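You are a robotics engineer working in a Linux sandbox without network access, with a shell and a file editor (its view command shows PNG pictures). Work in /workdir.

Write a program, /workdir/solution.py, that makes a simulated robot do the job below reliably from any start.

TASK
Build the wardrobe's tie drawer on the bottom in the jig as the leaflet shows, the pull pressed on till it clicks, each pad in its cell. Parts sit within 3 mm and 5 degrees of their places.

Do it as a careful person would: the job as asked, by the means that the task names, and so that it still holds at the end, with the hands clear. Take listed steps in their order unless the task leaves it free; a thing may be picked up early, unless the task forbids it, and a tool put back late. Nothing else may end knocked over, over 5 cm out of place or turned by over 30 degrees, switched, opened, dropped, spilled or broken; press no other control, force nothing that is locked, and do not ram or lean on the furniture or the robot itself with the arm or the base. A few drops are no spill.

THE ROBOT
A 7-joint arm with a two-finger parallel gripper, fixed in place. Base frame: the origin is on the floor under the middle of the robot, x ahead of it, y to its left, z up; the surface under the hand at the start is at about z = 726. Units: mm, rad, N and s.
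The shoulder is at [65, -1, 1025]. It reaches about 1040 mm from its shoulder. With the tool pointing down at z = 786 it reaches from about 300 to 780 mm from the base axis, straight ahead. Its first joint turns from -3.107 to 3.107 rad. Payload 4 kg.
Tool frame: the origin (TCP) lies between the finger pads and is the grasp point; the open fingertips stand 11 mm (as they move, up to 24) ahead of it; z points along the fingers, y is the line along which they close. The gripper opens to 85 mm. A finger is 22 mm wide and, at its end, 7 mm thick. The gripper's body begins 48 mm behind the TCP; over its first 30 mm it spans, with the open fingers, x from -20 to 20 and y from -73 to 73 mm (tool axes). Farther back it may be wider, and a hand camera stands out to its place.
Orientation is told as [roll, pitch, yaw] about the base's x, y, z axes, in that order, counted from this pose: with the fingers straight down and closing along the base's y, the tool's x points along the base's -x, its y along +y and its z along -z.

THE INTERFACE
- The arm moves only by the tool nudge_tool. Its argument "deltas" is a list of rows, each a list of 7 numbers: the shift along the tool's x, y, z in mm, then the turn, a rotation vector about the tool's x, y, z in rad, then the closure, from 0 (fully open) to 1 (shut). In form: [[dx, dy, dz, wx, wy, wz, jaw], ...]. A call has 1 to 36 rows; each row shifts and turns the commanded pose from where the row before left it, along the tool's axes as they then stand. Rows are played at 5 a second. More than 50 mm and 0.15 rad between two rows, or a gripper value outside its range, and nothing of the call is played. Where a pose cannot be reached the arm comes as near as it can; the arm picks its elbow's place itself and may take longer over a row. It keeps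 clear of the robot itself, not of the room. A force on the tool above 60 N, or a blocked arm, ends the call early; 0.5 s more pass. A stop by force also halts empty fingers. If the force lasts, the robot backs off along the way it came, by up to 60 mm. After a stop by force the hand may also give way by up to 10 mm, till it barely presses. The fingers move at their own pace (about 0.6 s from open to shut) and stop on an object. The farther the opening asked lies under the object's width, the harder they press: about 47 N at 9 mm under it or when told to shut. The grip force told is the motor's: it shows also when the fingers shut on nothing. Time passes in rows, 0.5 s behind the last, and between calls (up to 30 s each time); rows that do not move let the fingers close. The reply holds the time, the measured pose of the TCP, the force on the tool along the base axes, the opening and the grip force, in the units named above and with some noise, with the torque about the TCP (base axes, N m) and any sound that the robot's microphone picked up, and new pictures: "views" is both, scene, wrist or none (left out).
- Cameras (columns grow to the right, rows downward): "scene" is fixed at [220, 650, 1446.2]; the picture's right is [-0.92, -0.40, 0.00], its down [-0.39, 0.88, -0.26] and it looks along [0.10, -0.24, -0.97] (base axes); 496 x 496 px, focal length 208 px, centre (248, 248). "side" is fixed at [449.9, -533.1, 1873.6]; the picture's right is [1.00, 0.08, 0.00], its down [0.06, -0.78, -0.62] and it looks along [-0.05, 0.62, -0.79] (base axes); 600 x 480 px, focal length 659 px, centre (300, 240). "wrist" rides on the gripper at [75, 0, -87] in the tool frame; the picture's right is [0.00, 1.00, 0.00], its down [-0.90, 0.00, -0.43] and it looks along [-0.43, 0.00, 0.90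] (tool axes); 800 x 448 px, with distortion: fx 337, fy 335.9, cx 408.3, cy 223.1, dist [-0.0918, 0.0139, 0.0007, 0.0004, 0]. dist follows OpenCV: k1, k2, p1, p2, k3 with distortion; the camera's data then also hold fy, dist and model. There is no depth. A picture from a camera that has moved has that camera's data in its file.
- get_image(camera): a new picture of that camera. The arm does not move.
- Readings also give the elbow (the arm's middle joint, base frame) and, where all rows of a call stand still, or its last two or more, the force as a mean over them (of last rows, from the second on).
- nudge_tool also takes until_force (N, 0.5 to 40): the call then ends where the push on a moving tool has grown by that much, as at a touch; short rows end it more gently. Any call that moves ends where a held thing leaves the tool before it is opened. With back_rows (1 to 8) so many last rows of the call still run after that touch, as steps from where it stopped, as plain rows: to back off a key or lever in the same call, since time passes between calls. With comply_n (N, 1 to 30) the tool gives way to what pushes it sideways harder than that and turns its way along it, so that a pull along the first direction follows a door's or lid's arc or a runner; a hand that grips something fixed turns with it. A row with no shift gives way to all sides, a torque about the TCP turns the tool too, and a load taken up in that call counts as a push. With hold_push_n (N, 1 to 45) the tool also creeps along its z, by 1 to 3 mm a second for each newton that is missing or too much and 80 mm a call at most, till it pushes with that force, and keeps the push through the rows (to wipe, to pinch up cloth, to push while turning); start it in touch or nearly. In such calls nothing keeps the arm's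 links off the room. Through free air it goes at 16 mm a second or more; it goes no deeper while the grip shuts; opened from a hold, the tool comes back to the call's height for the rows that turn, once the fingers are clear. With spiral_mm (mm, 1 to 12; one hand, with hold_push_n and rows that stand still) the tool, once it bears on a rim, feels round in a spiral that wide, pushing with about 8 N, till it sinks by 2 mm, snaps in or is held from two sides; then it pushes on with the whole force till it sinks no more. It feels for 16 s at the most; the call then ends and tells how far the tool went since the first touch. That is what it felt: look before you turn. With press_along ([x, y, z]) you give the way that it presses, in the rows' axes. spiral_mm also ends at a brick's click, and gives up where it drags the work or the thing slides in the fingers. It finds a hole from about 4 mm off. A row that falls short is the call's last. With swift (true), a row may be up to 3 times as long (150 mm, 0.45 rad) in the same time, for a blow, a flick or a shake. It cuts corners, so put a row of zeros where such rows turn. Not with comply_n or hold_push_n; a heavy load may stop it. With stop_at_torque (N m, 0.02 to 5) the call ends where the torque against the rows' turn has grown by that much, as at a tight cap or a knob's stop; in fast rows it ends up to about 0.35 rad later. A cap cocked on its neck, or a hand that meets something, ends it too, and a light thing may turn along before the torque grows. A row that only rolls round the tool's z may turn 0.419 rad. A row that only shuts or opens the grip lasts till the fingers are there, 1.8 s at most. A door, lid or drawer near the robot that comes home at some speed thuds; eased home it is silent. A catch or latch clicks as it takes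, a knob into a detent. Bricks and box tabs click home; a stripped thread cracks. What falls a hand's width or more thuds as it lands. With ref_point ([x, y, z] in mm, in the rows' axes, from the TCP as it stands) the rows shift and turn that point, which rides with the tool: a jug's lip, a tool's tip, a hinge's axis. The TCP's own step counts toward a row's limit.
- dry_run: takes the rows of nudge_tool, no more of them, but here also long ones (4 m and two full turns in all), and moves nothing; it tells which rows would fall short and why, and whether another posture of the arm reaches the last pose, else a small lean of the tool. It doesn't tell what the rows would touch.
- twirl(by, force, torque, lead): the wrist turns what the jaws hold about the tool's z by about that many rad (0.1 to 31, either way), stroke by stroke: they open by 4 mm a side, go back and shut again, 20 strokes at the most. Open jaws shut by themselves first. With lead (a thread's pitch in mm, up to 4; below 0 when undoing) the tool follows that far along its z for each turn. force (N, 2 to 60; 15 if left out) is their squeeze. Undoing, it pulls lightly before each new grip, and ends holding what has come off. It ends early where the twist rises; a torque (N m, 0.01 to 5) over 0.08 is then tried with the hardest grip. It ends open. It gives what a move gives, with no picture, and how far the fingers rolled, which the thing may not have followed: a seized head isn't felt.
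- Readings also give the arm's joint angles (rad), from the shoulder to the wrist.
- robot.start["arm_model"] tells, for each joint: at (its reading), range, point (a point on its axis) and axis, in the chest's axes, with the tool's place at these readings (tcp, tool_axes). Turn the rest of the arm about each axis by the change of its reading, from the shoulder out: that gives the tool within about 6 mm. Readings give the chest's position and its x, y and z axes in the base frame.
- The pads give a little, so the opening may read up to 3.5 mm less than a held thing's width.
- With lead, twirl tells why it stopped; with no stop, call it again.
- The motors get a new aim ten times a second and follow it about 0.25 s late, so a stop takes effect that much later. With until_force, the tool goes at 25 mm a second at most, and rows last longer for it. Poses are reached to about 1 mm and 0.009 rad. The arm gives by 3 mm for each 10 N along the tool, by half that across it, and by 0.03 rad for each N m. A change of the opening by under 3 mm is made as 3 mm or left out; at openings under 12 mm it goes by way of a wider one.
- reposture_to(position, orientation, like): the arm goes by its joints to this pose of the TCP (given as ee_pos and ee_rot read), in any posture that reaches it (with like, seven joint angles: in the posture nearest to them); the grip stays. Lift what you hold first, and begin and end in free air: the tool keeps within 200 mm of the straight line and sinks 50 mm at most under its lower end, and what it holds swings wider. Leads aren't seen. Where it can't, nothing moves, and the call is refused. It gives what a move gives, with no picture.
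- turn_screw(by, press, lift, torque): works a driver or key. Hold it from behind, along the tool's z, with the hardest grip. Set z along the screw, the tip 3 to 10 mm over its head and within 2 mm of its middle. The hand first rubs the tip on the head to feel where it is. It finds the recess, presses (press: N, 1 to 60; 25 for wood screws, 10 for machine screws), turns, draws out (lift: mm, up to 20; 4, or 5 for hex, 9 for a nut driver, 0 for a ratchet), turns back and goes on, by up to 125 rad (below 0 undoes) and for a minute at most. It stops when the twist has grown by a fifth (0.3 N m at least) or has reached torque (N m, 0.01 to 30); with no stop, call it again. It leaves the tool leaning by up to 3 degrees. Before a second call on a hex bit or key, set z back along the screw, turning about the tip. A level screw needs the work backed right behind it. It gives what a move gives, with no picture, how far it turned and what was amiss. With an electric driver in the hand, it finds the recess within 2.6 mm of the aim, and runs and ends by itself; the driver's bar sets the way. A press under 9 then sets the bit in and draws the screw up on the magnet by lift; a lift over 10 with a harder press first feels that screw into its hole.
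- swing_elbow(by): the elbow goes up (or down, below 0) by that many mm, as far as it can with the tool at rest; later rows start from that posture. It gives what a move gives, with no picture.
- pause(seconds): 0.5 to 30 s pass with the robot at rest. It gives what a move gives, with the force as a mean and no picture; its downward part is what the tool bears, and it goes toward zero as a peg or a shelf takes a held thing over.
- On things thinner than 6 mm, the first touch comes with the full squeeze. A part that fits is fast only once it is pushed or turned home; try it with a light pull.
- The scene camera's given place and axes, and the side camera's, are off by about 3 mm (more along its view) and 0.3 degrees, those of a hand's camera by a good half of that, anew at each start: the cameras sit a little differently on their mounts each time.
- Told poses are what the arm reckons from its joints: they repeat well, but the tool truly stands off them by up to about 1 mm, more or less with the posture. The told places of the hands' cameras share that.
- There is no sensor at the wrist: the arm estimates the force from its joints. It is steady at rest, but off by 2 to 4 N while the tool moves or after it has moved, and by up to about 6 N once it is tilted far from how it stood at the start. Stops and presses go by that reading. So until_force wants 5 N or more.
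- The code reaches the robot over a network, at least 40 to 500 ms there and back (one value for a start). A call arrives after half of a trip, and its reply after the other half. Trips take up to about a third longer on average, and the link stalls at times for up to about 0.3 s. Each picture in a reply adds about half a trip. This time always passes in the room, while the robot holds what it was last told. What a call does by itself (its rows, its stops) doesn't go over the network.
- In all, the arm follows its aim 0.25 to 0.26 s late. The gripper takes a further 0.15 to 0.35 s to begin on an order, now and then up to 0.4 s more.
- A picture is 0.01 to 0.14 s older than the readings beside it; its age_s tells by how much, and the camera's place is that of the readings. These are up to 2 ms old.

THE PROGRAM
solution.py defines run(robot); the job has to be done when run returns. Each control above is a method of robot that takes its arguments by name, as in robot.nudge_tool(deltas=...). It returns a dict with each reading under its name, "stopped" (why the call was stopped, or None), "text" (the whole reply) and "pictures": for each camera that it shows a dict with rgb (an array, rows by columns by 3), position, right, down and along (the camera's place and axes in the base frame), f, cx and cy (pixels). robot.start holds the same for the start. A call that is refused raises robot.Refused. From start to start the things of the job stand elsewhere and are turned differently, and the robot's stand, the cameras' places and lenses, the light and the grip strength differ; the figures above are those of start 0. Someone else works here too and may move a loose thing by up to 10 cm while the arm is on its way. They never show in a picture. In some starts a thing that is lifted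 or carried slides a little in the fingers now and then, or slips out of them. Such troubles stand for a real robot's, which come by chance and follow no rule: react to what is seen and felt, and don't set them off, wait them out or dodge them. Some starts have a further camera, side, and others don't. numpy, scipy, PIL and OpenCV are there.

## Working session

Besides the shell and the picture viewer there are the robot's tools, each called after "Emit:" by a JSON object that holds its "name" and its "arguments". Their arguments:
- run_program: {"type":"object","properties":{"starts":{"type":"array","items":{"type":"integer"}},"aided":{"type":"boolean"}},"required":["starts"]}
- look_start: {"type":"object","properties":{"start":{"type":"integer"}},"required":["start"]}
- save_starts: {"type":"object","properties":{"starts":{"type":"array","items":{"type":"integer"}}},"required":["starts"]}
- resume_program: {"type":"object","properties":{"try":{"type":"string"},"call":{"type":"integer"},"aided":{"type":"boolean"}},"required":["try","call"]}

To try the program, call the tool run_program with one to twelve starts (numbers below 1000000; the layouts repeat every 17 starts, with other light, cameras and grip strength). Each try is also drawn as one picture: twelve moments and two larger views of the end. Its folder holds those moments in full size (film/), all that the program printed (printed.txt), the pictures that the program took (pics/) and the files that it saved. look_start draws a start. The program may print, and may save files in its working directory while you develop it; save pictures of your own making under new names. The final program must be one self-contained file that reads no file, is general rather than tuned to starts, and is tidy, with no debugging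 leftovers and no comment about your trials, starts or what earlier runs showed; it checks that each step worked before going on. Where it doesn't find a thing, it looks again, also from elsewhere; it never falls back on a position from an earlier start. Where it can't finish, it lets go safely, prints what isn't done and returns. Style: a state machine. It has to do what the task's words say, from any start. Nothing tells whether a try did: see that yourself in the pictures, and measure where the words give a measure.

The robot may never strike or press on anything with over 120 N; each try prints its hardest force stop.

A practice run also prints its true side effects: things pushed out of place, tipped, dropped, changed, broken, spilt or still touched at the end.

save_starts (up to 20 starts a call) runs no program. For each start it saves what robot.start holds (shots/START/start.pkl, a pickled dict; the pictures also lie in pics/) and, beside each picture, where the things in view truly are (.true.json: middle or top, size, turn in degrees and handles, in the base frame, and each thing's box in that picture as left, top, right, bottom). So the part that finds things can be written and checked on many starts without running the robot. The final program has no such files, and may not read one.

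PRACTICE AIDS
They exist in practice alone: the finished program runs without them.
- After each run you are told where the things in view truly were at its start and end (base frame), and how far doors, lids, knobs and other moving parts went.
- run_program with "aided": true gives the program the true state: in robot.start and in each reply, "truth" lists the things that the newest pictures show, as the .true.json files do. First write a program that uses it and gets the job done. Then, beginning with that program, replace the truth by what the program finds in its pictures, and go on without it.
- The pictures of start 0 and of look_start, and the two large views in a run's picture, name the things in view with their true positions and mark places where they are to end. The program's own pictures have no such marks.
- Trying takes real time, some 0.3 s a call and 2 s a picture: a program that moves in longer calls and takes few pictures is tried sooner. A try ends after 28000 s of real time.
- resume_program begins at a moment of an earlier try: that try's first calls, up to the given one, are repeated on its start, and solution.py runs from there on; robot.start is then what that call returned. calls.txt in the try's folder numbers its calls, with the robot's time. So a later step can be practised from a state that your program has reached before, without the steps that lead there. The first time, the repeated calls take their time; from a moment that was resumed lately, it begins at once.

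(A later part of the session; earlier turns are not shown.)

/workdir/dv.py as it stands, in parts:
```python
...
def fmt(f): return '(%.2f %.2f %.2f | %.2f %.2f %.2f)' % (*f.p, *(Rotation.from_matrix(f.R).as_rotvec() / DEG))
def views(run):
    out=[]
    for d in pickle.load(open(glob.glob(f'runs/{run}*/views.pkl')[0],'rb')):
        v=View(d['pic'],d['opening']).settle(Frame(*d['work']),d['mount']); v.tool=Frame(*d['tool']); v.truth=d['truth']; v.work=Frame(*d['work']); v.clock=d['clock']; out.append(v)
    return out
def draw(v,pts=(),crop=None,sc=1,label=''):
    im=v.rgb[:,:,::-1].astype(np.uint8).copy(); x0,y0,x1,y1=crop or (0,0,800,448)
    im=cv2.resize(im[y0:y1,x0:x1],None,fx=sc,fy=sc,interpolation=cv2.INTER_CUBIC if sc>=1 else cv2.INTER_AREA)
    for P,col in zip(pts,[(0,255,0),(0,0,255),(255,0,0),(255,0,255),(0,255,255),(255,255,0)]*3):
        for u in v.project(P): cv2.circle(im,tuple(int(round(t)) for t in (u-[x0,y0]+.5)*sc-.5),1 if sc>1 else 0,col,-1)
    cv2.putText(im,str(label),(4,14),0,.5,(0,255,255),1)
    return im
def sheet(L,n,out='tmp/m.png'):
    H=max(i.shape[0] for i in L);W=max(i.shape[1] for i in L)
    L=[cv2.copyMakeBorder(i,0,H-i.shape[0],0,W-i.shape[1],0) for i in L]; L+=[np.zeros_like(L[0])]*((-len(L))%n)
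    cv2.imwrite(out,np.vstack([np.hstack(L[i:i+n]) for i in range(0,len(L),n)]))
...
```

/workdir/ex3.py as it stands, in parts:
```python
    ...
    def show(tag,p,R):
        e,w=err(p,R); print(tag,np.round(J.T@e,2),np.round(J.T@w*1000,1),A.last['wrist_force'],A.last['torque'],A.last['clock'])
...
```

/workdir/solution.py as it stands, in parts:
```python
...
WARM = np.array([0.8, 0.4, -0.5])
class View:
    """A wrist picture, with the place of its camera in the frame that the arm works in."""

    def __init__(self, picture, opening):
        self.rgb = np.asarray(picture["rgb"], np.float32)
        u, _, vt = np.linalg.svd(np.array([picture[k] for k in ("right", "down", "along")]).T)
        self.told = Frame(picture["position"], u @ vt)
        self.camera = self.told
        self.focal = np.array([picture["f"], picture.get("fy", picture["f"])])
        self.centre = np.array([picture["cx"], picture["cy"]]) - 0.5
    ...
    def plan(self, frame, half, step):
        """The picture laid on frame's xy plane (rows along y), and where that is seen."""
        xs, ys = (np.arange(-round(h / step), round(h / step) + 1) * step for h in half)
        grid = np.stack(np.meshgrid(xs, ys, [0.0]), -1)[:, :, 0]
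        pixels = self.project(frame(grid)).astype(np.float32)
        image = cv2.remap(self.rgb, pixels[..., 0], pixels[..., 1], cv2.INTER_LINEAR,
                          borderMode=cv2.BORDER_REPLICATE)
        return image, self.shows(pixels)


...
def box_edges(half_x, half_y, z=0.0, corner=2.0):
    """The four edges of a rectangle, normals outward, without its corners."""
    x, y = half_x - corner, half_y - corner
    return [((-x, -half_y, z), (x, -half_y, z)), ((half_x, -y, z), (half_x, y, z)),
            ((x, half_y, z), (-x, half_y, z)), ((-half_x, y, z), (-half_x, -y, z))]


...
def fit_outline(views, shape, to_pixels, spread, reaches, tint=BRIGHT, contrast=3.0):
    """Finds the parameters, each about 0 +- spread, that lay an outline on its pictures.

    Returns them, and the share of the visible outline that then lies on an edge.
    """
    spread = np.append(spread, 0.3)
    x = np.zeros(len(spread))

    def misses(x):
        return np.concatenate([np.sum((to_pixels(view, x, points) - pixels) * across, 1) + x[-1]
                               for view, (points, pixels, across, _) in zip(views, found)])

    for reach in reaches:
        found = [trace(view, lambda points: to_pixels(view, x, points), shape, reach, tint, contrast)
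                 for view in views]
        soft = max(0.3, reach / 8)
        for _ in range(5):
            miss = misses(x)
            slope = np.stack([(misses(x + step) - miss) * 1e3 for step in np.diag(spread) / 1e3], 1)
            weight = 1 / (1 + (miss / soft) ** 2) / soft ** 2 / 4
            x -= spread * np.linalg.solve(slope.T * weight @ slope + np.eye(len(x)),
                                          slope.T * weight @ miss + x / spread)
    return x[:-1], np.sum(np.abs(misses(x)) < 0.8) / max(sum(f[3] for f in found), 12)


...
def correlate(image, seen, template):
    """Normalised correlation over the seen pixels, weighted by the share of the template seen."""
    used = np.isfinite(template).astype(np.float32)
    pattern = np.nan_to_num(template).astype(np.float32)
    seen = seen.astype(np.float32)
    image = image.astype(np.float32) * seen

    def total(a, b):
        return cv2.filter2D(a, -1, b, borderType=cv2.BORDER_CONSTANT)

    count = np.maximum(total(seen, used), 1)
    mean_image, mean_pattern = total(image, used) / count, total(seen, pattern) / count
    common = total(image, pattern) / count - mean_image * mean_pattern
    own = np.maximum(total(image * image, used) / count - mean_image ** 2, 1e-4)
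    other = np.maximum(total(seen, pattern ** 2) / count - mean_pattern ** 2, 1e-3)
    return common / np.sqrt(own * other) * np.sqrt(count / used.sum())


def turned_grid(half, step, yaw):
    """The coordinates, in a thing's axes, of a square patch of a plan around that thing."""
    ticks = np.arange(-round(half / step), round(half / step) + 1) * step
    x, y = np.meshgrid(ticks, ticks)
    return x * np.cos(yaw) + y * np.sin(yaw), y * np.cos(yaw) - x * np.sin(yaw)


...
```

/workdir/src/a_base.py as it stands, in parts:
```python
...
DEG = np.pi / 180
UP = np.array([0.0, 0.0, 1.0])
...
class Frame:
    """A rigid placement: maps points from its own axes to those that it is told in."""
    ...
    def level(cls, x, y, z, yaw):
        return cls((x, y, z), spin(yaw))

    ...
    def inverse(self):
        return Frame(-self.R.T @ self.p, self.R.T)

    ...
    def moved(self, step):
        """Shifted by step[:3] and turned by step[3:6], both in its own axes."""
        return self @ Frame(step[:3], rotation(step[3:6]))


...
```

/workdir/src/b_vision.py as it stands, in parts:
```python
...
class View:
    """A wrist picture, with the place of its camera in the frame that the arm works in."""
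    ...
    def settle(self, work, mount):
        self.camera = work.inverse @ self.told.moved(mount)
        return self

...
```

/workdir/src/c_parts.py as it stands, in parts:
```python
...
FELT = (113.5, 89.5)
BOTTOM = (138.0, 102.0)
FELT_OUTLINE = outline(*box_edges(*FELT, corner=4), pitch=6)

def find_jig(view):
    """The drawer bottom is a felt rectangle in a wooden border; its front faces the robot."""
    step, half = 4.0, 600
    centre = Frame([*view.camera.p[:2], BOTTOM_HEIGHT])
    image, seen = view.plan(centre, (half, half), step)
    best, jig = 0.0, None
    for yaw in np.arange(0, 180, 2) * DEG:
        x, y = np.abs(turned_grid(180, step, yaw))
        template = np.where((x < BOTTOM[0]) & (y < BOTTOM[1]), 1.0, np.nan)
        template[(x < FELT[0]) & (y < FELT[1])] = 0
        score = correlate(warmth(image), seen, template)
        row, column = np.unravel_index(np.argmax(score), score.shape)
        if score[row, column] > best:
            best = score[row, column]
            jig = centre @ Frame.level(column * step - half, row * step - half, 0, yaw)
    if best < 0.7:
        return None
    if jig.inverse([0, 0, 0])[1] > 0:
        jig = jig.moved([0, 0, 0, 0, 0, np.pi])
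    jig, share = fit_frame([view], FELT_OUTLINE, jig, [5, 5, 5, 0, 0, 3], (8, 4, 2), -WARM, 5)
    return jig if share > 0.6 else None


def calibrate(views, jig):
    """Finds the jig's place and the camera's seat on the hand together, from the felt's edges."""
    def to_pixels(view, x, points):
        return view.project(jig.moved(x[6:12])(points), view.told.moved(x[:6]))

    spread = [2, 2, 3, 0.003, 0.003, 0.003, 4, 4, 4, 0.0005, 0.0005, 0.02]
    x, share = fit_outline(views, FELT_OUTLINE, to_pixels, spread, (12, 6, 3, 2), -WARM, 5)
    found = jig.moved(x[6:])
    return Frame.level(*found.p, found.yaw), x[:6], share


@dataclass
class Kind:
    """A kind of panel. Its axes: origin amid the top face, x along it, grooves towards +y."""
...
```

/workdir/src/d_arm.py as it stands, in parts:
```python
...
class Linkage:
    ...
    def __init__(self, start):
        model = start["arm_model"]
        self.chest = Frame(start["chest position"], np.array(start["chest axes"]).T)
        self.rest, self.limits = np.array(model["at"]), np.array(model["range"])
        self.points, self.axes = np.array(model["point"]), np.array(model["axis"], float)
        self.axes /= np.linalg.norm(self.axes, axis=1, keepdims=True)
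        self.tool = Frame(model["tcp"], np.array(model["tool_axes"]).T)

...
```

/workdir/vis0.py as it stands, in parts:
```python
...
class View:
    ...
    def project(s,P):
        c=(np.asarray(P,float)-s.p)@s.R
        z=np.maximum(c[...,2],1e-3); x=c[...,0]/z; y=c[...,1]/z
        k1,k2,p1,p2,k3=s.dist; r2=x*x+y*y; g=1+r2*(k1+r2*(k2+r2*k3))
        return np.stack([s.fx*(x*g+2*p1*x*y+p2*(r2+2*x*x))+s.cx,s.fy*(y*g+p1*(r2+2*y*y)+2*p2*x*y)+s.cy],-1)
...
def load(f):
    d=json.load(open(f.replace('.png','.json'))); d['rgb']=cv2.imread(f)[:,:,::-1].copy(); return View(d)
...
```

View /workdir/tmp/m.png

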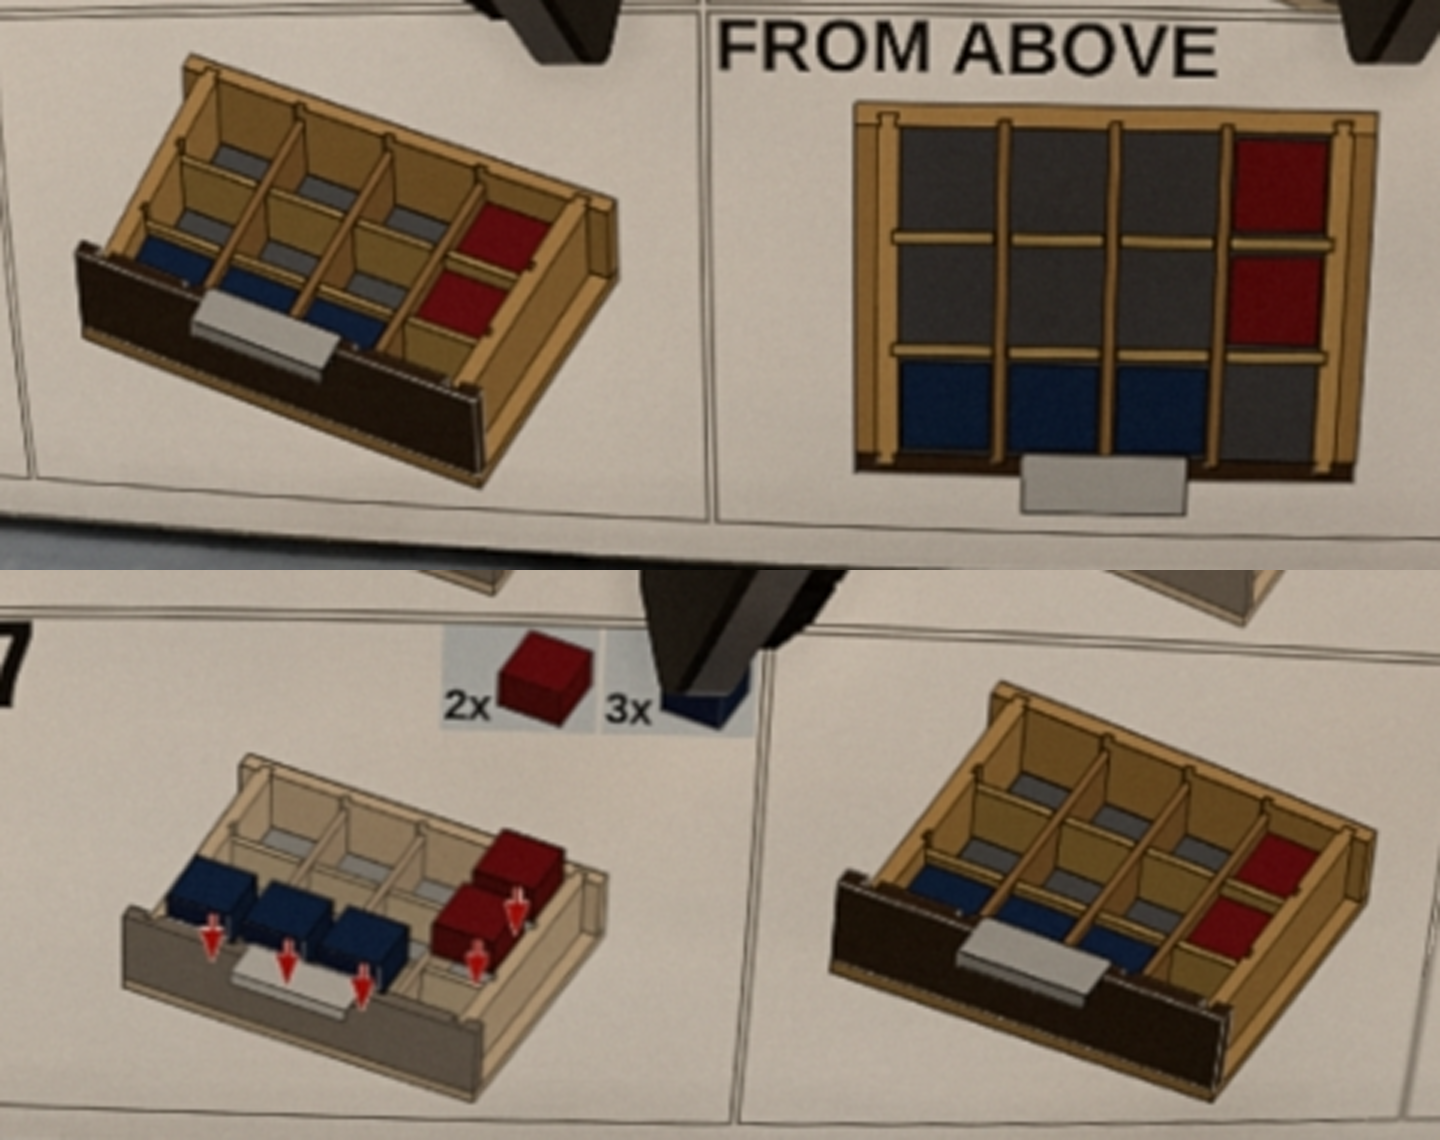

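```bash
cd /workdir && python - <<'E'
from dv import *
import json
def jig(s):
    J,c,log=pickle.load(open(f'runs/009_start{s}/log.pkl','rb')); return Frame([*c[:2],741],J)
def line(a,b): return np.linspace(a,b,40)
def board(x0,x1,y0,y1,z1): 
    P=[(x0,y0,-21),(x1,y0,-21),(x1,y1,z1),(x0,y1,z1)]
    return np.vstack([line(P[i],P[(i+1)%4]) for i in range(4)])
L=[]
for s,cam in ((14,'side'),(15,'scene'),(3,'scene'),(0,'scene'),(12,'side'),(7,'scene')):
    d=pickle.load(open(f'shots/{s}/start.pkl','rb'))
    if cam not in d['pictures']: cam='scene'
    v=View(d['pictures'][cam],85).settle(jig(s),np.zeros(6))
    h,w=v.rgb.shape[:2]
    L.append(draw(v,[board(-206,214,228,420,244),board(380,800,228,420,244)],(0,0,w,h),1.15,s))
sheet(L,3)
E
```

```text
(no output)
```

View /workdir/tmp/m.png

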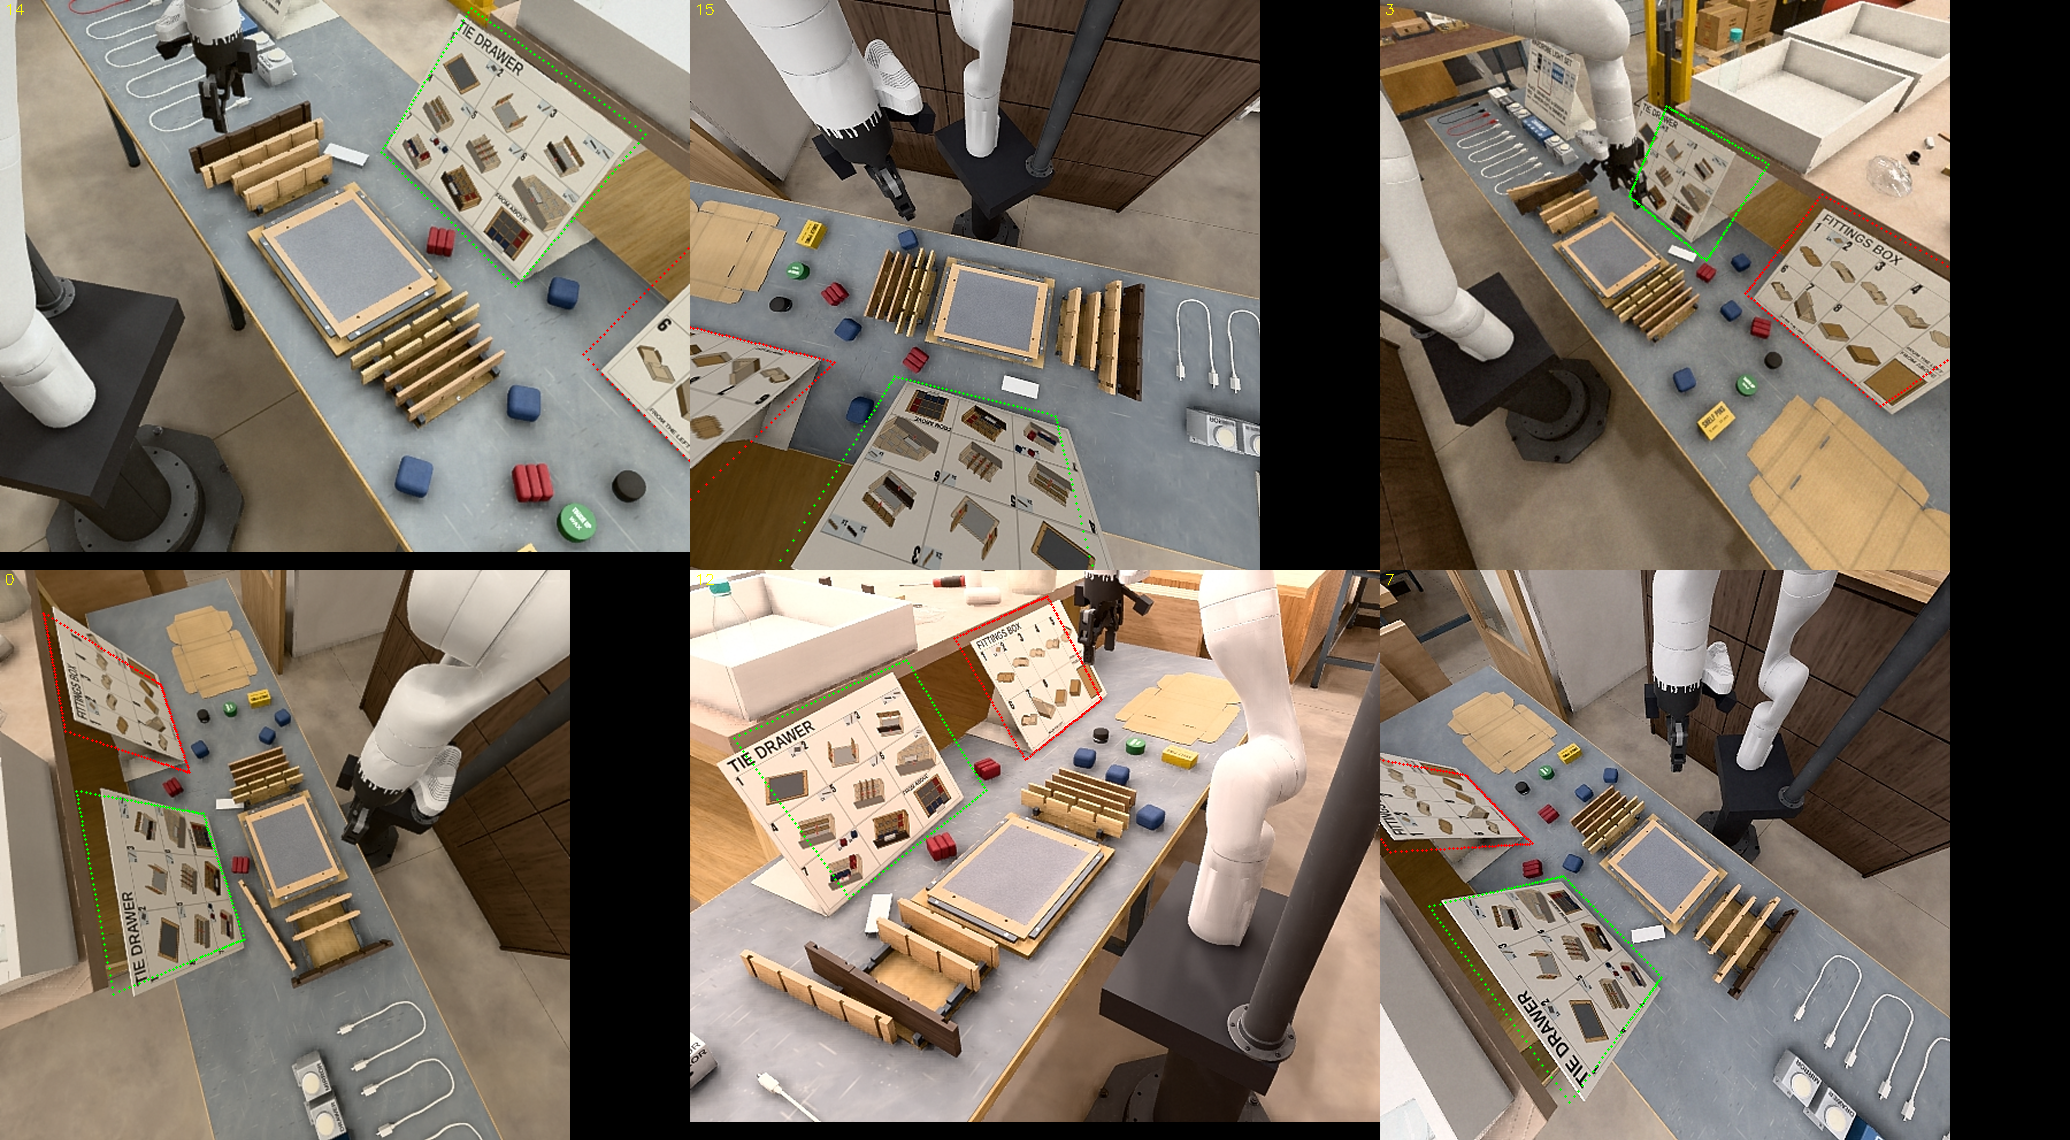

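```bash
cd /workdir && cat > src/b_vision.py <<'E'
# ---------------------------------------------------------------- pictures

BRIGHT = (0.4, 0.5, 0.1)
COOL = (-0.8, -0.4, 0.5)
RED = (0.6, -0.8, -0.2)
BLUE = (-1.3, -0.2, 1.0)
ANY = (0.0, 0.0, 0.0)


class View:
    """A wrist picture, with the place of its camera in the frame that the arm works in."""

    def __init__(self, picture, opening):
        self.rgb = np.asarray(picture["rgb"], np.uint8)
        u, _, vt = np.linalg.svd(np.array([picture[k] for k in ("right", "down", "along")]).T)
        self.told = Frame(picture["position"], u @ vt)
        self.camera = self.told
        self.focal = np.array([picture["f"], picture.get("fy", picture["f"])])
        self.centre = np.array([picture["cx"], picture["cy"]]) - 0.5
        self.dist = np.array(picture.get("dist", np.zeros(5)), float)
        self.opening = opening

    def settle(self, work, mount):
        self.camera = work.inverse @ self.told.moved(mount)
        return self

    def pixels(self, local):
        """Where points given in the camera's axes show."""
        x, y = np.clip(np.moveaxis(local[..., :2] / np.maximum(local[..., 2:], 1e-3), -1, 0), -2, 2)
        k1, k2, p1, p2, k3 = self.dist
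        r2 = x * x + y * y
        gain = 1 + r2 * (k1 + r2 * (k2 + r2 * k3))
        bent = np.stack([x * gain + 2 * p1 * x * y + p2 * (r2 + 2 * x * x),
                         y * gain + p1 * (r2 + 2 * y * y) + 2 * p2 * x * y], -1)
        return bent * self.focal + self.centre

    def shows(self, local):
        """Which points, in the camera's axes, lie in the picture and not behind the fingers."""
        pixels = self.pixels(local)
        inside = np.all((pixels > 4) & (pixels < np.array(self.rgb.shape[1::-1]) - 5), -1)
        x, y = np.moveaxis((pixels - self.centre) / self.focal, -1, 0)
        half, below = self.opening / 2, y - 0.03 - 0.09 * (self.opening / 85) ** 2
        finger = ((below > 0) & (np.abs(local[..., 0]) > half + 1.5) & (np.abs(x) > half / 140)
                  & (np.abs(x) < half / 125 + 0.12 + 1.2 * below + 3 * np.maximum(y - 0.3, 0)))
        return inside & ~finger & (y < 0.59)

    def colours(self, pixels):
        return np.stack([map_coordinates(self.rgb[..., k], [pixels[..., 1], pixels[..., 0]], np.float32,
                                         order=1, mode="nearest") for k in range(3)], -1)

    def colours_at(self, points):
        return self.colours(self.pixels(self.camera.inverse(points)))

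    def plan(self, frame, half, step):
        """The picture laid on frame's xy plane (rows along y), and where that is seen."""
        xs, ys = (np.arange(-round(h / step), round(h / step) + 1) * step for h in half)
        local = (self.camera.inverse @ frame)(np.stack(np.meshgrid(xs, ys, [0.0]), -1)[:, :, 0])
        image = cv2.remap(self.rgb, self.pixels(local).astype(np.float32), None, cv2.INTER_LINEAR,
                          borderMode=cv2.BORDER_REPLICATE)
        return image.astype(np.float32), self.shows(local)


def warmth(image):
    return (image[..., 0] - image[..., 2]) / (image.sum(-1) + 30)


def edges(pairs, tint, pitch):
    """Rows of (point, outward normal, tint) along edges that run anticlockwise round a face.

    The tint is the mix of colours that falls off outwards; ANY takes any change of colour.
    """
    rows = [np.zeros((0, 9))]
    for start, end in np.array(pairs, float):
        length = np.linalg.norm(end - start)
        count = max(2, round(length / pitch))
        points = start + (end - start) * (np.arange(count)[:, None] + 0.5) / count
        rows.append(np.hstack([points, np.tile([*np.cross(end - start, UP) / length, *tint], (count, 1))]))
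    return np.vstack(rows)


def rectangle(half_x, half_y, corner):
    x, y = half_x - corner, half_y - corner
    return [((-x, -half_y, 0), (x, -half_y, 0)), ((half_x, -y, 0), (half_x, y, 0)),
            ((x, half_y, 0), (-x, half_y, 0)), ((-half_x, y, 0), (-half_x, -y, 0))]


def trace(view, local, outline, reach):
    """Looks across each visible outline point for its edge, `local` being the thing's frame
    in the camera's axes. Returns those points, the pixels found and the directions looked in."""
    outline = outline[view.shows(local(outline[:, :3]))]
    points, normals, tints = np.split(outline, 3, axis=1)
    pixels = view.pixels(local(points))
    along = view.pixels(local(points + 0.1 * np.cross(normals, UP))) - pixels
    across = along[:, ::-1] * [1, -1] / (np.linalg.norm(along, axis=1, keepdims=True) + 1e-12)
    across *= np.sign(np.sum((view.pixels(local(points + 0.1 * normals)) - pixels) * across, 1))[:, None]
    steps = np.arange(-reach - 2, reach + 2.01, 0.25)
    profile = view.colours(pixels[:, None] + steps[:, None] * across[:, None])
    change = -4 * gaussian_filter1d(profile, 2.5, axis=1, order=1, mode="nearest")
    fall = np.where(tints.any(1)[:, None], np.einsum("nsc,nc->ns", change, tints),
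                    np.linalg.norm(change, axis=2) / 1.7)
    best = np.clip(np.argmax(np.minimum(fall, 15 + fall / 10) * (1 - 0.4 * (steps / (reach + 2)) ** 2), 1),
                   2, len(steps) - 3)
    rows = np.arange(len(best))
    for _ in range(4):
        best = np.clip(best + np.sign(fall[rows, best + 1] - fall[rows, best - 1]).astype(int), 2, len(steps) - 3)
    before, peak, after = (fall[rows, best + k] for k in (-2, 0, 2))
    offset = steps[best] + 0.25 * np.clip((before - after) / (before - 2 * peak + after - 1e-9), -3, 3)
    offset[(peak < 2.5) | (np.abs(offset) > reach)] = 1e3
    return outline, pixels + offset[:, None] * across, across


def fit_outline(views, outline, placement, spread, reaches):
    """Finds the parameters, each about 0 +- spread, that lay an outline on its pictures.

    Also returns the share of the visible points that then lie on an edge, for the outline's
    ends (normals along x) and for its flanks.
    """
    spread = np.append(spread, 0.3)
    x = np.zeros(len(spread))

    def misses(x):
        return np.concatenate([np.sum((view.pixels(placement(view, x)(seen[:, :3])) - pixels) * across, 1)
                               for view, (seen, pixels, across) in zip(views, found)]) + x[-1]

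    for reach in reaches:
        found = [trace(view, placement(view, x), outline, reach) for view in views]
        soft = max(0.35, reach / 4)
        for _ in range(4):
            miss = misses(x)
            slope = np.stack([(misses(x + step) - miss) * 1e3 for step in np.diag(spread) / 1e3], 1)
            weight = (np.abs(miss) < 100) / (soft ** 2 + miss ** 2)
            x -= spread * np.linalg.solve(slope.T * weight @ slope + np.eye(len(x)),
                                          slope.T * weight @ miss + x / spread)
    hit = np.abs(misses(x)) < 0.8
    end = np.concatenate([np.abs(seen[:, 3]) > 0.7 for seen, _, _ in found])
    return x[:-1], np.array([hit[group].sum() / max(group.sum(), 4) for group in (end, ~end)])


def fit_frame(views, outline, frame, spread, reaches):
    """Refines the placement of a thing; spread is in mm and degrees about its own axes."""
    step, shares = fit_outline(views, outline, lambda view, x: view.camera.inverse @ frame.moved(x),
                               np.maximum(spread, 1e-4) * np.repeat([1, DEG], 3), reaches)
    return frame.moved(step), shares


def correlate(image, seen, template):
    """Normalised correlation over the seen pixels, weighted by the share of the template seen."""
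    used = np.isfinite(template).astype(np.float32)
    pattern = np.nan_to_num(template).astype(np.float32)
    seen = seen.astype(np.float32)
    image = image.astype(np.float32) * seen

    def total(a, b):
        return cv2.filter2D(a, -1, b, borderType=cv2.BORDER_CONSTANT)

    count = np.maximum(total(seen, used), 1)
    mean_image, mean_pattern = total(image, used) / count, total(seen, pattern) / count
    common = total(image, pattern) / count - mean_image * mean_pattern
    own = np.maximum(total(image * image, used) / count - mean_image ** 2, 1e-4)
    other = np.maximum(total(seen, pattern ** 2) / count - mean_pattern ** 2, 1e-3)
    return common / np.sqrt(own * other) * np.sqrt(count / used.sum())


def turned_grid(half, step, yaw):
    """The coordinates, in a thing's axes, of a square patch of a plan around that thing."""
    ticks = np.arange(-round(half / step), round(half / step) + 1) * step
    x, y = np.meshgrid(ticks, ticks)
    return x * np.cos(yaw) + y * np.sin(yaw), y * np.cos(yaw) - x * np.sin(yaw)


E
python - <<'E'
s=open('/workdir/src/c_parts.py').read()
s=s.replace("FELT_OUTLINE = outline(*box_edges(*FELT, corner=4), pitch=6)","FELT_OUTLINE = edges(rectangle(*FELT, corner=4), COOL, 6)")
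s=s.replace("step, half = 4.0, 600","step, half = 6.0, 600").replace("np.arange(0, 180, 2) * DEG","np.arange(0, 180, 3) * DEG")
s=s.replace('''    jig, share = fit_frame([view], FELT_OUTLINE, jig, [5, 5, 5, 0, 0, 3], (8, 4, 2), -WARM, 5)
    return jig if share > 0.6 else None''','''    jig, shares = fit_frame([view], FELT_OUTLINE, jig, [5, 5, 5, 0, 0, 3], (8, 4, 2))
    return jig if shares.min() > 0.6 else None''')
s=s.replace('''    def to_pixels(view, x, points):
        return view.project(jig.moved(x[6:12])(points), view.told.moved(x[:6]))
''','''    def placement(view, x):
        return view.told.moved(x[:6]).inverse @ jig.moved(x[6:12])
''').replace("x, share = fit_outline(views, FELT_OUTLINE, to_pixels, spread, (12, 6, 3, 2), -WARM, 5)","x, shares = fit_outline(views, FELT_OUTLINE, placement, spread, (12, 6, 3, 2))").replace("x[:6], share\n","x[:6], shares.min()\n")
a=s.index("@dataclass\nclass Kind")
s=s[:a]+'''def panel_outline(length, thickness, grooves=(), notches=(), tail=0.0, recess=0.0, flank=BRIGHT):
    """The edges of a panel's top face. Grooves open towards +y; notches go right across."""
    half, side = length / 2, thickness / 2

    def stretches(cuts):
        marks = [-half] + [x for middle, width in sorted(cuts) for x in (middle - width / 2, middle + width / 2)]
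        pairs = list(zip(marks[::2], marks[1::2] + [half]))
        if recess:
            pairs = [piece for a, b in pairs for piece in ((a, min(b, -recess)), (max(a, -recess), min(b, recess)),
                                                           (max(a, recess), b)) if piece[1] - piece[0] > 4]
        return [(a + 1.5, b - 1.5, height((a + b) / 2)) for a, b in pairs]

    def height(x):
        return -RECESS_DEPTH if abs(x) < recess else 0.0

    def cut(middle, width, low, high, z):
        a, b = middle - width / 2, middle + width / 2
        return [((a, low, z), (a, high, z)), ((b, high, z), (b, low, z))]

    flanks = [((b, side, z), (a, side, z)) for a, b, z in stretches(grooves + notches)]
    flanks += [((a, -side, z), (b, -side, z)) for a, b, z in stretches(notches)]
    end = min(side - 1, 2.5)
    cuts = [edge for middle, width in grooves for edge in cut(middle, width, side - 3.4, side - 1.2, height(middle))]
    cuts += [edge for middle, width in notches for edge in cut(middle, width, -end, end, 0)]
    cuts += cut(0, 2 * recess, -end, end, 0) if recess else []
    return np.vstack([edges(flanks, flank, 3), edges(cuts, BRIGHT, 0.5),
                      edges(cut(0, -2 * (half + tail), -end, end, 0), flank, 0.5)])


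RECESS_DEPTH = 2.0
WALL_GROOVES = ((-120, 9.5), (-58.5, 7), (0, 7), (58.5, 7), (120, 9.5))
SIDE = panel_outline(179, 12, ((-31, 7), (31, 7)), tail=6.5)
FRONT = panel_outline(276, 12, WALL_GROOVES, recess=45.5, flank=ANY)
BACK = panel_outline(276, 12, WALL_GROOVES)
LONG = panel_outline(235, 6, notches=((-58.5, 9), (0, 9), (58.5, 9)))
SHORT = panel_outline(187, 6)
'''
open('/workdir/src/c_parts.py','w').write(s)
s=open('/workdir/dv.py').read()
s=s.replace("v.project(P)","v.pixels(v.camera.inverse(P))")
open('/workdir/dv.py','w').write(s)
E
cat > t3.py <<'E'
from dv import *
V=views('011')
def resid(v,O,f):
    seen,pix,ac=trace(v,v.camera.inverse@f,O,6)
    loc=v.camera.inverse@f
    d=np.sum((pix-v.pixels(loc(seen[:,:3])))*ac,1); sc=np.sum((v.pixels(loc(seen[:,:3]+seen[:,3:6]*.1))-v.pixels(loc(seen[:,:3])))*ac,1)*10
    out=[]
    for x in np.unique(seen[np.abs(seen[:,3])>.7,0]):
        m=(seen[:,0]==x)&(np.abs(seen[:,3])>.7); out.append('%.1f:%.2f'%(x,np.median((d/sc)[m]) if np.median(d[m])<99 else np.nan))
    for y in (-1,1):
        m=seen[:,4]*y>.7; out.append('y%d:%.2f'%(y,np.median((d/sc)[m])))
    return ' '.join(out)
for O,h,x,yaw,ks in ((SIDE,42,-205,-90,range(5,12)),(SIDE,42,-255,90,range(13,19)),(FRONT,54,-355,-90,range(21,28)),(BACK,42,-305,-90,range(29,33)),(LONG,30,195,90,range(34,39)),(LONG,30,225,90,range(42,47)),(SHORT,30,255,90,range(50,55)),(SHORT,30,285,90,range(58,63))):
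    ks=list(ks); r=Frame.level(x,0,h,yaw*DEG)
    f,sh=fit_frame([V[ks[0]]],O,r,[3,1.5,.3,0,0,1],(10,5,2)); print('rack',fmt(r.inverse@f),sh.round(2),resid(V[ks[0]],O,f))
    f,sh=fit_frame([V[ks[1]]],O,f,[2,1,.1,0,0,1],(6,3,2)); print('grip',fmt(r.inverse@f),sh.round(2),resid(V[ks[1]],O,f))
    inc=V[ks[1]].camera.inverse@f
    for k in ks[1:5]:
        f0=V[k].camera@inc; g,sh=fit_frame([V[k]],O,f0,[3,.3,3,0,3,.3],(10,5,2,1.5)); print('   ',k,fmt(f0.inverse@g),sh.round(2))
E
python t3.py
```

```text
rack (-0.07 0.35 -0.02 | -0.00 0.00 -0.01) [1. 1.] -96.0:0.02 -34.5:0.08 -27.5:-0.08 27.5:-0.01 34.5:0.28 96.0:0.05 y-1:-0.00 y1:-0.00
grip (-0.19 1.12 -0.05 | -0.00 -0.00 -0.22) [0.88 0.91] -96.0:-0.03 -34.5:-0.02 -27.5:0.32 27.5:0.22 34.5:0.02 y-1:-0.06 y1:-0.05
    6 (0.00 0.06 -0.13 | 0.00 -0.39 0.03) [1.   0.91]
    7 (-1.69 -0.04 1.55 | 0.00 0.06 0.01) [0.69 0.76]
    8 (-1.28 -0.05 1.13 | 0.00 0.00 -0.02) [0.69 0.73]
    9 (-1.58 -0.04 1.42 | -0.00 0.02 -0.02) [0.69 0.73]
rack (0.16 -0.44 -0.12 | -0.00 0.00 -0.01) [1. 1.] -96.0:0.01 -34.5:0.19 -27.5:0.07 27.5:-0.02 34.5:0.02 96.0:0.03 y-1:-0.00 y1:-0.01
grip (0.30 -0.64 -0.03 | 0.00 0.00 -0.09) [1.   0.98] -34.5:-0.12 -27.5:0.34 27.5:0.14 34.5:0.18 96.0:-0.00 y-1:-0.07 y1:-0.06
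    14 (0.02 -0.02 0.01 | 0.00 0.31 0.02) [0.85 0.98]
    15 (0.01 -0.10 0.00 | 0.00 0.29 0.08) [0.85 0.85]
    16 (1.63 -0.02 1.64 | 0.00 -0.02 0.03) [0.69 0.88]
    17 (1.49 -0.05 1.50 | 0.00 0.01 0.05) [0.69 0.83]
rack (-0.37 0.40 -0.19 | 0.00 0.00 0.03) [0.95 0.94] -62.0:1.76 -55.0:-0.22 -45.5:-0.07 -3.5:0.05 3.5:-0.10 45.5:-0.14 55.0:0.08 62.0:0.25 115.2:0.31 124.8:0.99 138.0:-0.30 y-1:-0.01 y1:-0.01
grip (-0.10 1.54 -0.18 | 0.00 0.00 -0.01) [0.97 0.62] -62.0:-0.16 -55.0:-0.18 -45.5:-0.09 -3.5:0.09 3.5:-0.16 45.5:-0.10 y-1:-0.04 y1:-0.04
    22 (-0.18 0.00 0.31 | -0.00 0.30 -0.02) [0.97 0.64]
    23 (-0.97 -0.03 0.80 | 0.00 -6.33 -0.03) [0.44 0.64]
    24 (-1.54 -0.04 1.48 | 0.00 -5.93 0.12) [0.44 0.66]
    25 (-1.66 0.06 1.22 | 0.00 -6.79 0.13) [0.42 0.69]
rack (0.12 0.31 -0.08 | -0.00 -0.00 0.01) [1. 1.] -62.0:-0.03 -55.0:-0.02 -3.5:-0.03 3.5:-0.03 55.0:0.15 62.0:0.17 115.2:0.24 124.8:0.57 138.0:0.07 y-1:-0.00 y1:0.01
grip (0.09 1.53 -0.08 | -0.00 -0.00 -0.06) [0.95 0.89] -62.0:-0.06 -55.0:-0.07 -3.5:-0.06 3.5:0.25 55.0:0.07 y-1:-0.05 y1:-0.06
    30 (0.07 0.02 -0.15 | -0.00 -0.20 0.01) [1.   0.89]
    31 (0.15 -0.06 -0.32 | 0.00 -0.41 0.10) [1.   0.81]
    32 (0.15 -0.08 -0.29 | 0.00 -0.40 0.09) [1.   0.81]
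rack (0.07 -0.19 -0.05 | 0.00 0.00 -0.04) [0.84 1.  ] -117.5:0.22 -63.0:nan -54.0:0.15 -4.5:-0.02 4.5:0.01 54.0:1.03 63.0:0.08 y-1:0.06 y1:0.06
grip (-0.02 -0.80 0.04 | 0.00 -0.00 0.12) [0.8 1. ] -54.0:-0.04 -4.5:-0.23 4.5:0.02 54.0:0.50 63.0:0.00 y-1:0.03 y1:0.04
    35 (0.06 0.01 0.22 | 0.00 -0.21 -0.00) [0.8 1. ]
    36 (-0.02 0.16 -0.35 | 0.00 3.64 0.16) [0.62 0.85]
    37 (-0.03 0.13 -0.39 | -0.00 3.83 0.15) [0.69 0.84]
    38 (0.17 0.23 -0.15 | 0.00 0.92 0.08) [0.5  0.86]
rack (0.04 -0.07 -0.09 | 0.00 -0.00 -0.05) [0.82 1.  ] -117.5:0.17 -63.0:4.34 -54.0:-0.16 -4.5:-0.25 4.5:0.02 54.0:0.56 63.0:0.05 y-1:0.05 y1:0.05
grip (-0.09 -0.90 -0.04 | -0.00 -0.00 -0.14) [0.88 1.  ] -54.0:-0.02 -4.5:nan 4.5:-0.01 54.0:-0.01 63.0:-0.03 y-1:0.02 y1:0.02
    43 (0.05 0.00 0.12 | -0.00 -0.10 -0.00) [0.9 1. ]
    44 (-0.05 0.13 -0.09 | 0.00 0.11 -0.09) [0.8  0.94]
    45 (-0.06 0.14 -0.09 | 0.00 0.11 -0.11) [0.8  0.94]
    46 (-0.06 0.14 -0.07 | 0.00 0.08 -0.12) [0.75 0.93]
rack (-0.05 -0.12 -0.22 | -0.00 -0.00 -0.00) [1. 1.] -93.5:0.01 93.5:0.02 y-1:0.05 y1:0.05
grip (-0.18 -0.82 -0.22 | -0.00 -0.00 0.10) [1.   0.95] 93.5:0.00 y-1:0.00 y1:0.00
    51 (0.01 0.00 0.14 | -0.00 0.22 -0.00) [1.   0.95]
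    52 (-0.10 -0.24 1.75 | 0.00 -1.54 -0.21) [0.   0.09]
    53 (-0.17 -0.28 1.78 | 0.00 -1.92 -0.27) [0.   0.08]
    54 (-1.21 -0.22 7.33 | -0.00 -6.77 0.13) [0.88 0.77]
rack (0.00 -0.31 0.00 | -0.00 0.00 0.01) [1. 1.] -93.5:0.14 93.5:0.05 y-1:0.07 y1:0.06
grip (0.02 -0.65 0.00 | -0.00 0.00 -0.05) [1.   0.92] 93.5:0.00 y-1:0.00 y1:0.01
    59 (-0.01 0.02 0.00 | 0.00 -0.07 -0.01) [1.   0.92]
    60 (0.00 0.04 -0.25 | 0.00 0.09 -0.05) [0.  0.9]
    61 (-0.10 0.05 -0.16 | 0.00 0.19 -0.06) [0.12 0.87]
    62 (0.21 0.04 -0.16 | -0.00 0.36 -0.06) [0.25 0.89]
```

```bash
cd /workdir && cat > t4.py <<'E'
from dv import *
V=views('011')
L=[]
for O,h,x,yaw,ks in ((FRONT,54,-355,-90,(21,22,23,25)),(LONG,30,195,90,(34,35,36)),(SHORT,30,255,90,(50,51,52))):
    r=Frame.level(x,0,h,yaw*DEG)
    f,sh=fit_frame([V[ks[0]]],O,r,[3,1.5,.3,0,0,1],(10,5,2))
    f,sh=fit_frame([V[ks[1]]],O,f,[2,1,.1,0,0,1],(6,3,2))
    inc=V[ks[1]].camera.inverse@f
    for k in ks[1:]:
        f0=V[k].camera@inc; R=[]
        for dz in (2,0,-2,-4,-7):
          for dx in (-3,0,3):
            for p in (0,-2,2,-5,5):
                g,sh=fit_frame([V[k]],O,f0.moved([dx,0,dz,0,p*DEG,0]),[3,.3,3,0,3,.3],(5,2,1.5)); R.append((sh.sum(),fmt(f0.inverse@g),sh.round(2),g))
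        R.sort(key=lambda r:-r[0]); print(k,*[r[1:3] for r in R[:8:3]],sep='\n   ')
        L.append(draw(V[k],[R[0][3](O[:,:3])],(340,0,480,448),2,k))
sheet(L,7)
E
python t4.py
```

```text
22
   ('(-0.06 -0.02 0.10 | 0.00 0.18 -0.01)', array([0.97, 0.68]))
   ('(-0.18 0.00 0.32 | -0.00 0.31 -0.02)', array([0.97, 0.64]))
   ('(-0.17 0.00 0.30 | 0.00 0.29 -0.02)', array([0.97, 0.64]))
23
   ('(0.16 -0.25 -6.60 | 0.00 -0.58 -0.20)', array([0.89, 0.83]))
   ('(0.16 -0.24 -6.59 | -0.01 -0.57 -0.20)', array([0.89, 0.83]))
   ('(0.16 -0.23 -6.60 | -0.01 -0.57 -0.19)', array([0.89, 0.83]))
25
   ('(-0.56 -0.24 -5.97 | 0.00 -0.87 -0.10)', array([0.89, 0.88]))
   ('(-0.56 -0.24 -5.97 | -0.00 -0.87 -0.10)', array([0.89, 0.86]))
   ('(-0.55 -0.24 -5.98 | 0.00 -0.89 -0.10)', array([0.89, 0.86]))
35
   ('(-0.23 -0.09 -0.13 | 0.00 2.59 0.03)', array([0.94, 0.98]))
   ('(-0.25 -0.09 -0.15 | 0.00 2.71 0.03)', array([0.94, 0.96]))
   ('(-0.24 -0.09 -0.14 | 0.00 2.65 0.03)', array([0.94, 0.96]))
36
   ('(-0.03 0.16 -0.36 | 0.01 3.79 0.16)', array([0.62, 0.87]))
   ('(-0.03 0.16 -0.36 | 0.00 3.72 0.16)', array([0.62, 0.85]))
   ('(-0.02 0.17 -0.36 | 0.00 3.65 0.16)', array([0.62, 0.85]))
51
   ('(0.12 -0.06 -3.11 | 0.00 -0.50 0.00)', array([1.  , 0.97]))
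   ('(0.10 -0.05 -4.47 | 0.00 -1.78 -0.01)', array([1.  , 0.95]))
   ('(0.02 -0.01 -1.20 | 0.00 -0.38 -0.01)', array([1.  , 0.95]))
52
   ('(3.31 0.02 5.15 | -0.01 -7.28 0.16)', array([1.  , 0.06]))
   ('(-4.23 0.85 -5.11 | -0.00 2.44 -0.25)', array([0.38, 0.11]))
   ('(-3.69 -0.34 -0.58 | 0.00 6.01 0.10)', array([0.25, 0.07]))
```

View /workdir/tmp/m.png

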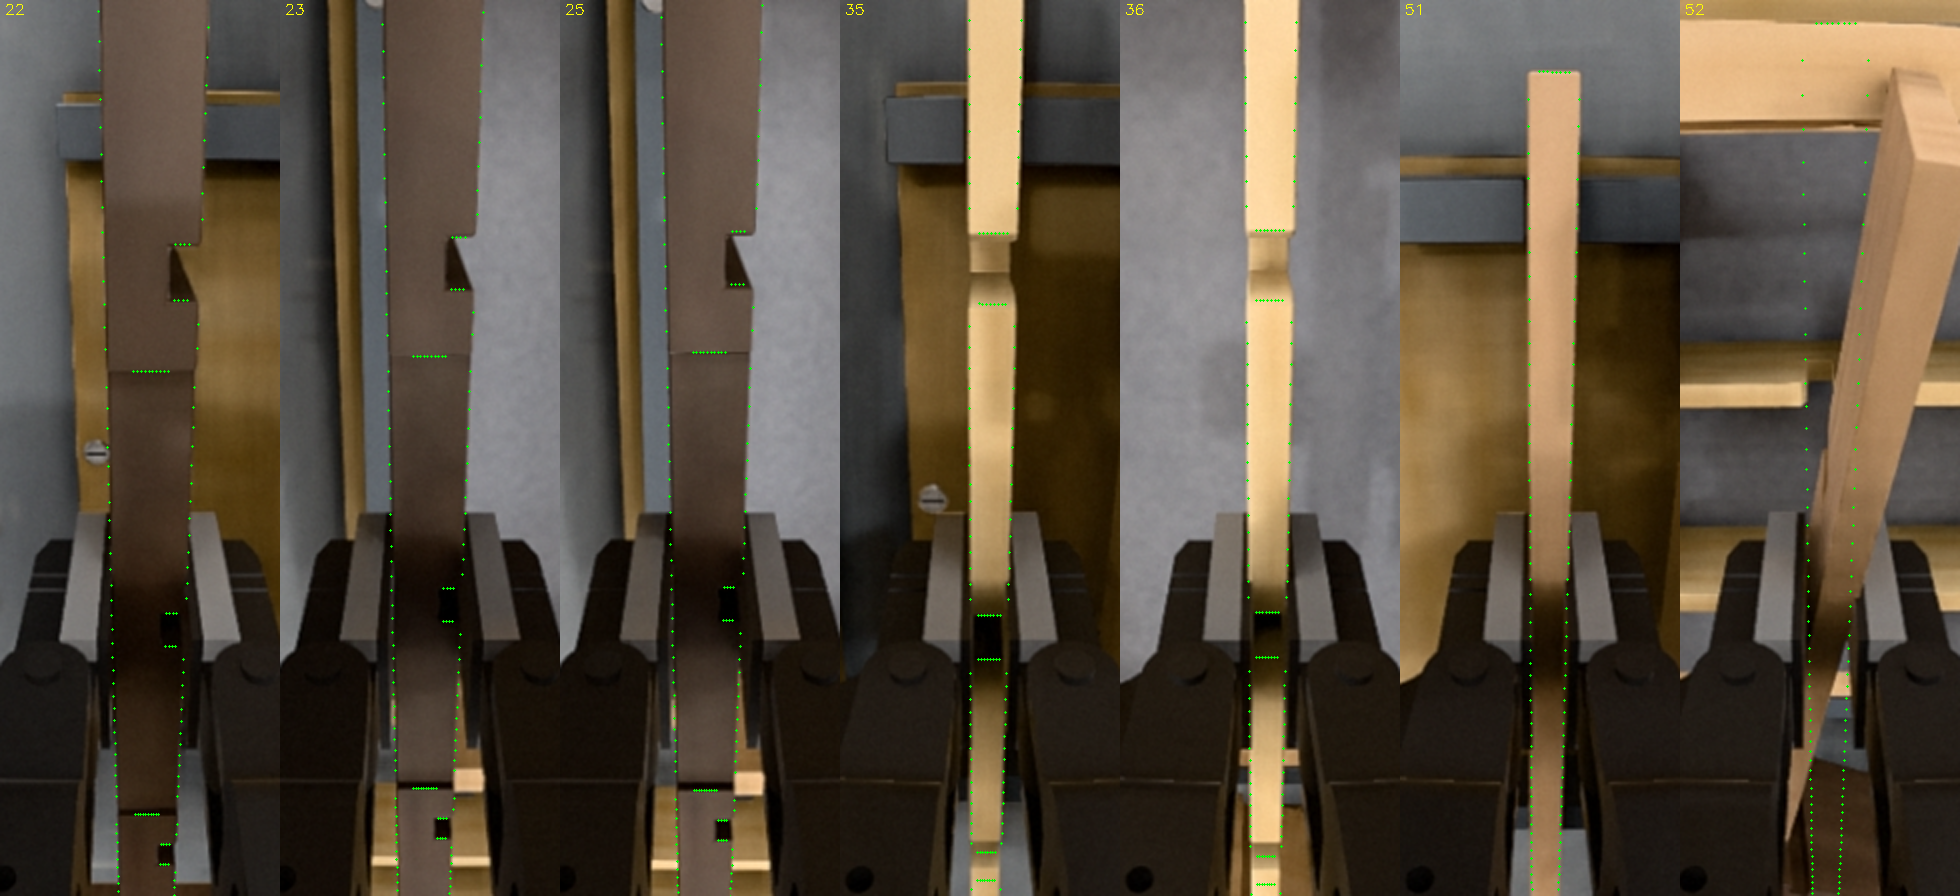

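```bash
cd /workdir && python - <<'E'
from dv import *
V=views('011')
def line(a,b,n=25): return np.linspace(a,b,n)
def box(x0,x1,y0,y1,z): 
    P=[(x0,y0,z),(x1,y0,z),(x1,y1,z),(x0,y1,z)]; return np.vstack([line(P[i],P[(i+1)%4]) for i in range(4)])
k=73; 
v=View(pickle.load(open(glob.glob('runs/011*/views.pkl')[0],'rb'))[-1]['pic'],85)
L=[]
for k in (1,2,4,-1):
    v=V[k]
    if k in(1,2,4): v.settle(V[6].work,pickle.load(open(glob.glob('runs/011*/views.pkl')[0],'rb'))[6]['mount'])
    L.append(draw(v,[box(178,332,-78,78,6),box(-372,-178,-78,78,6),box(-156,156,-120,120,-9),box(-147,147,-111,111,-1)],None,1.25,k))
sheet(L,2)
E
```

```text
(no output)
```

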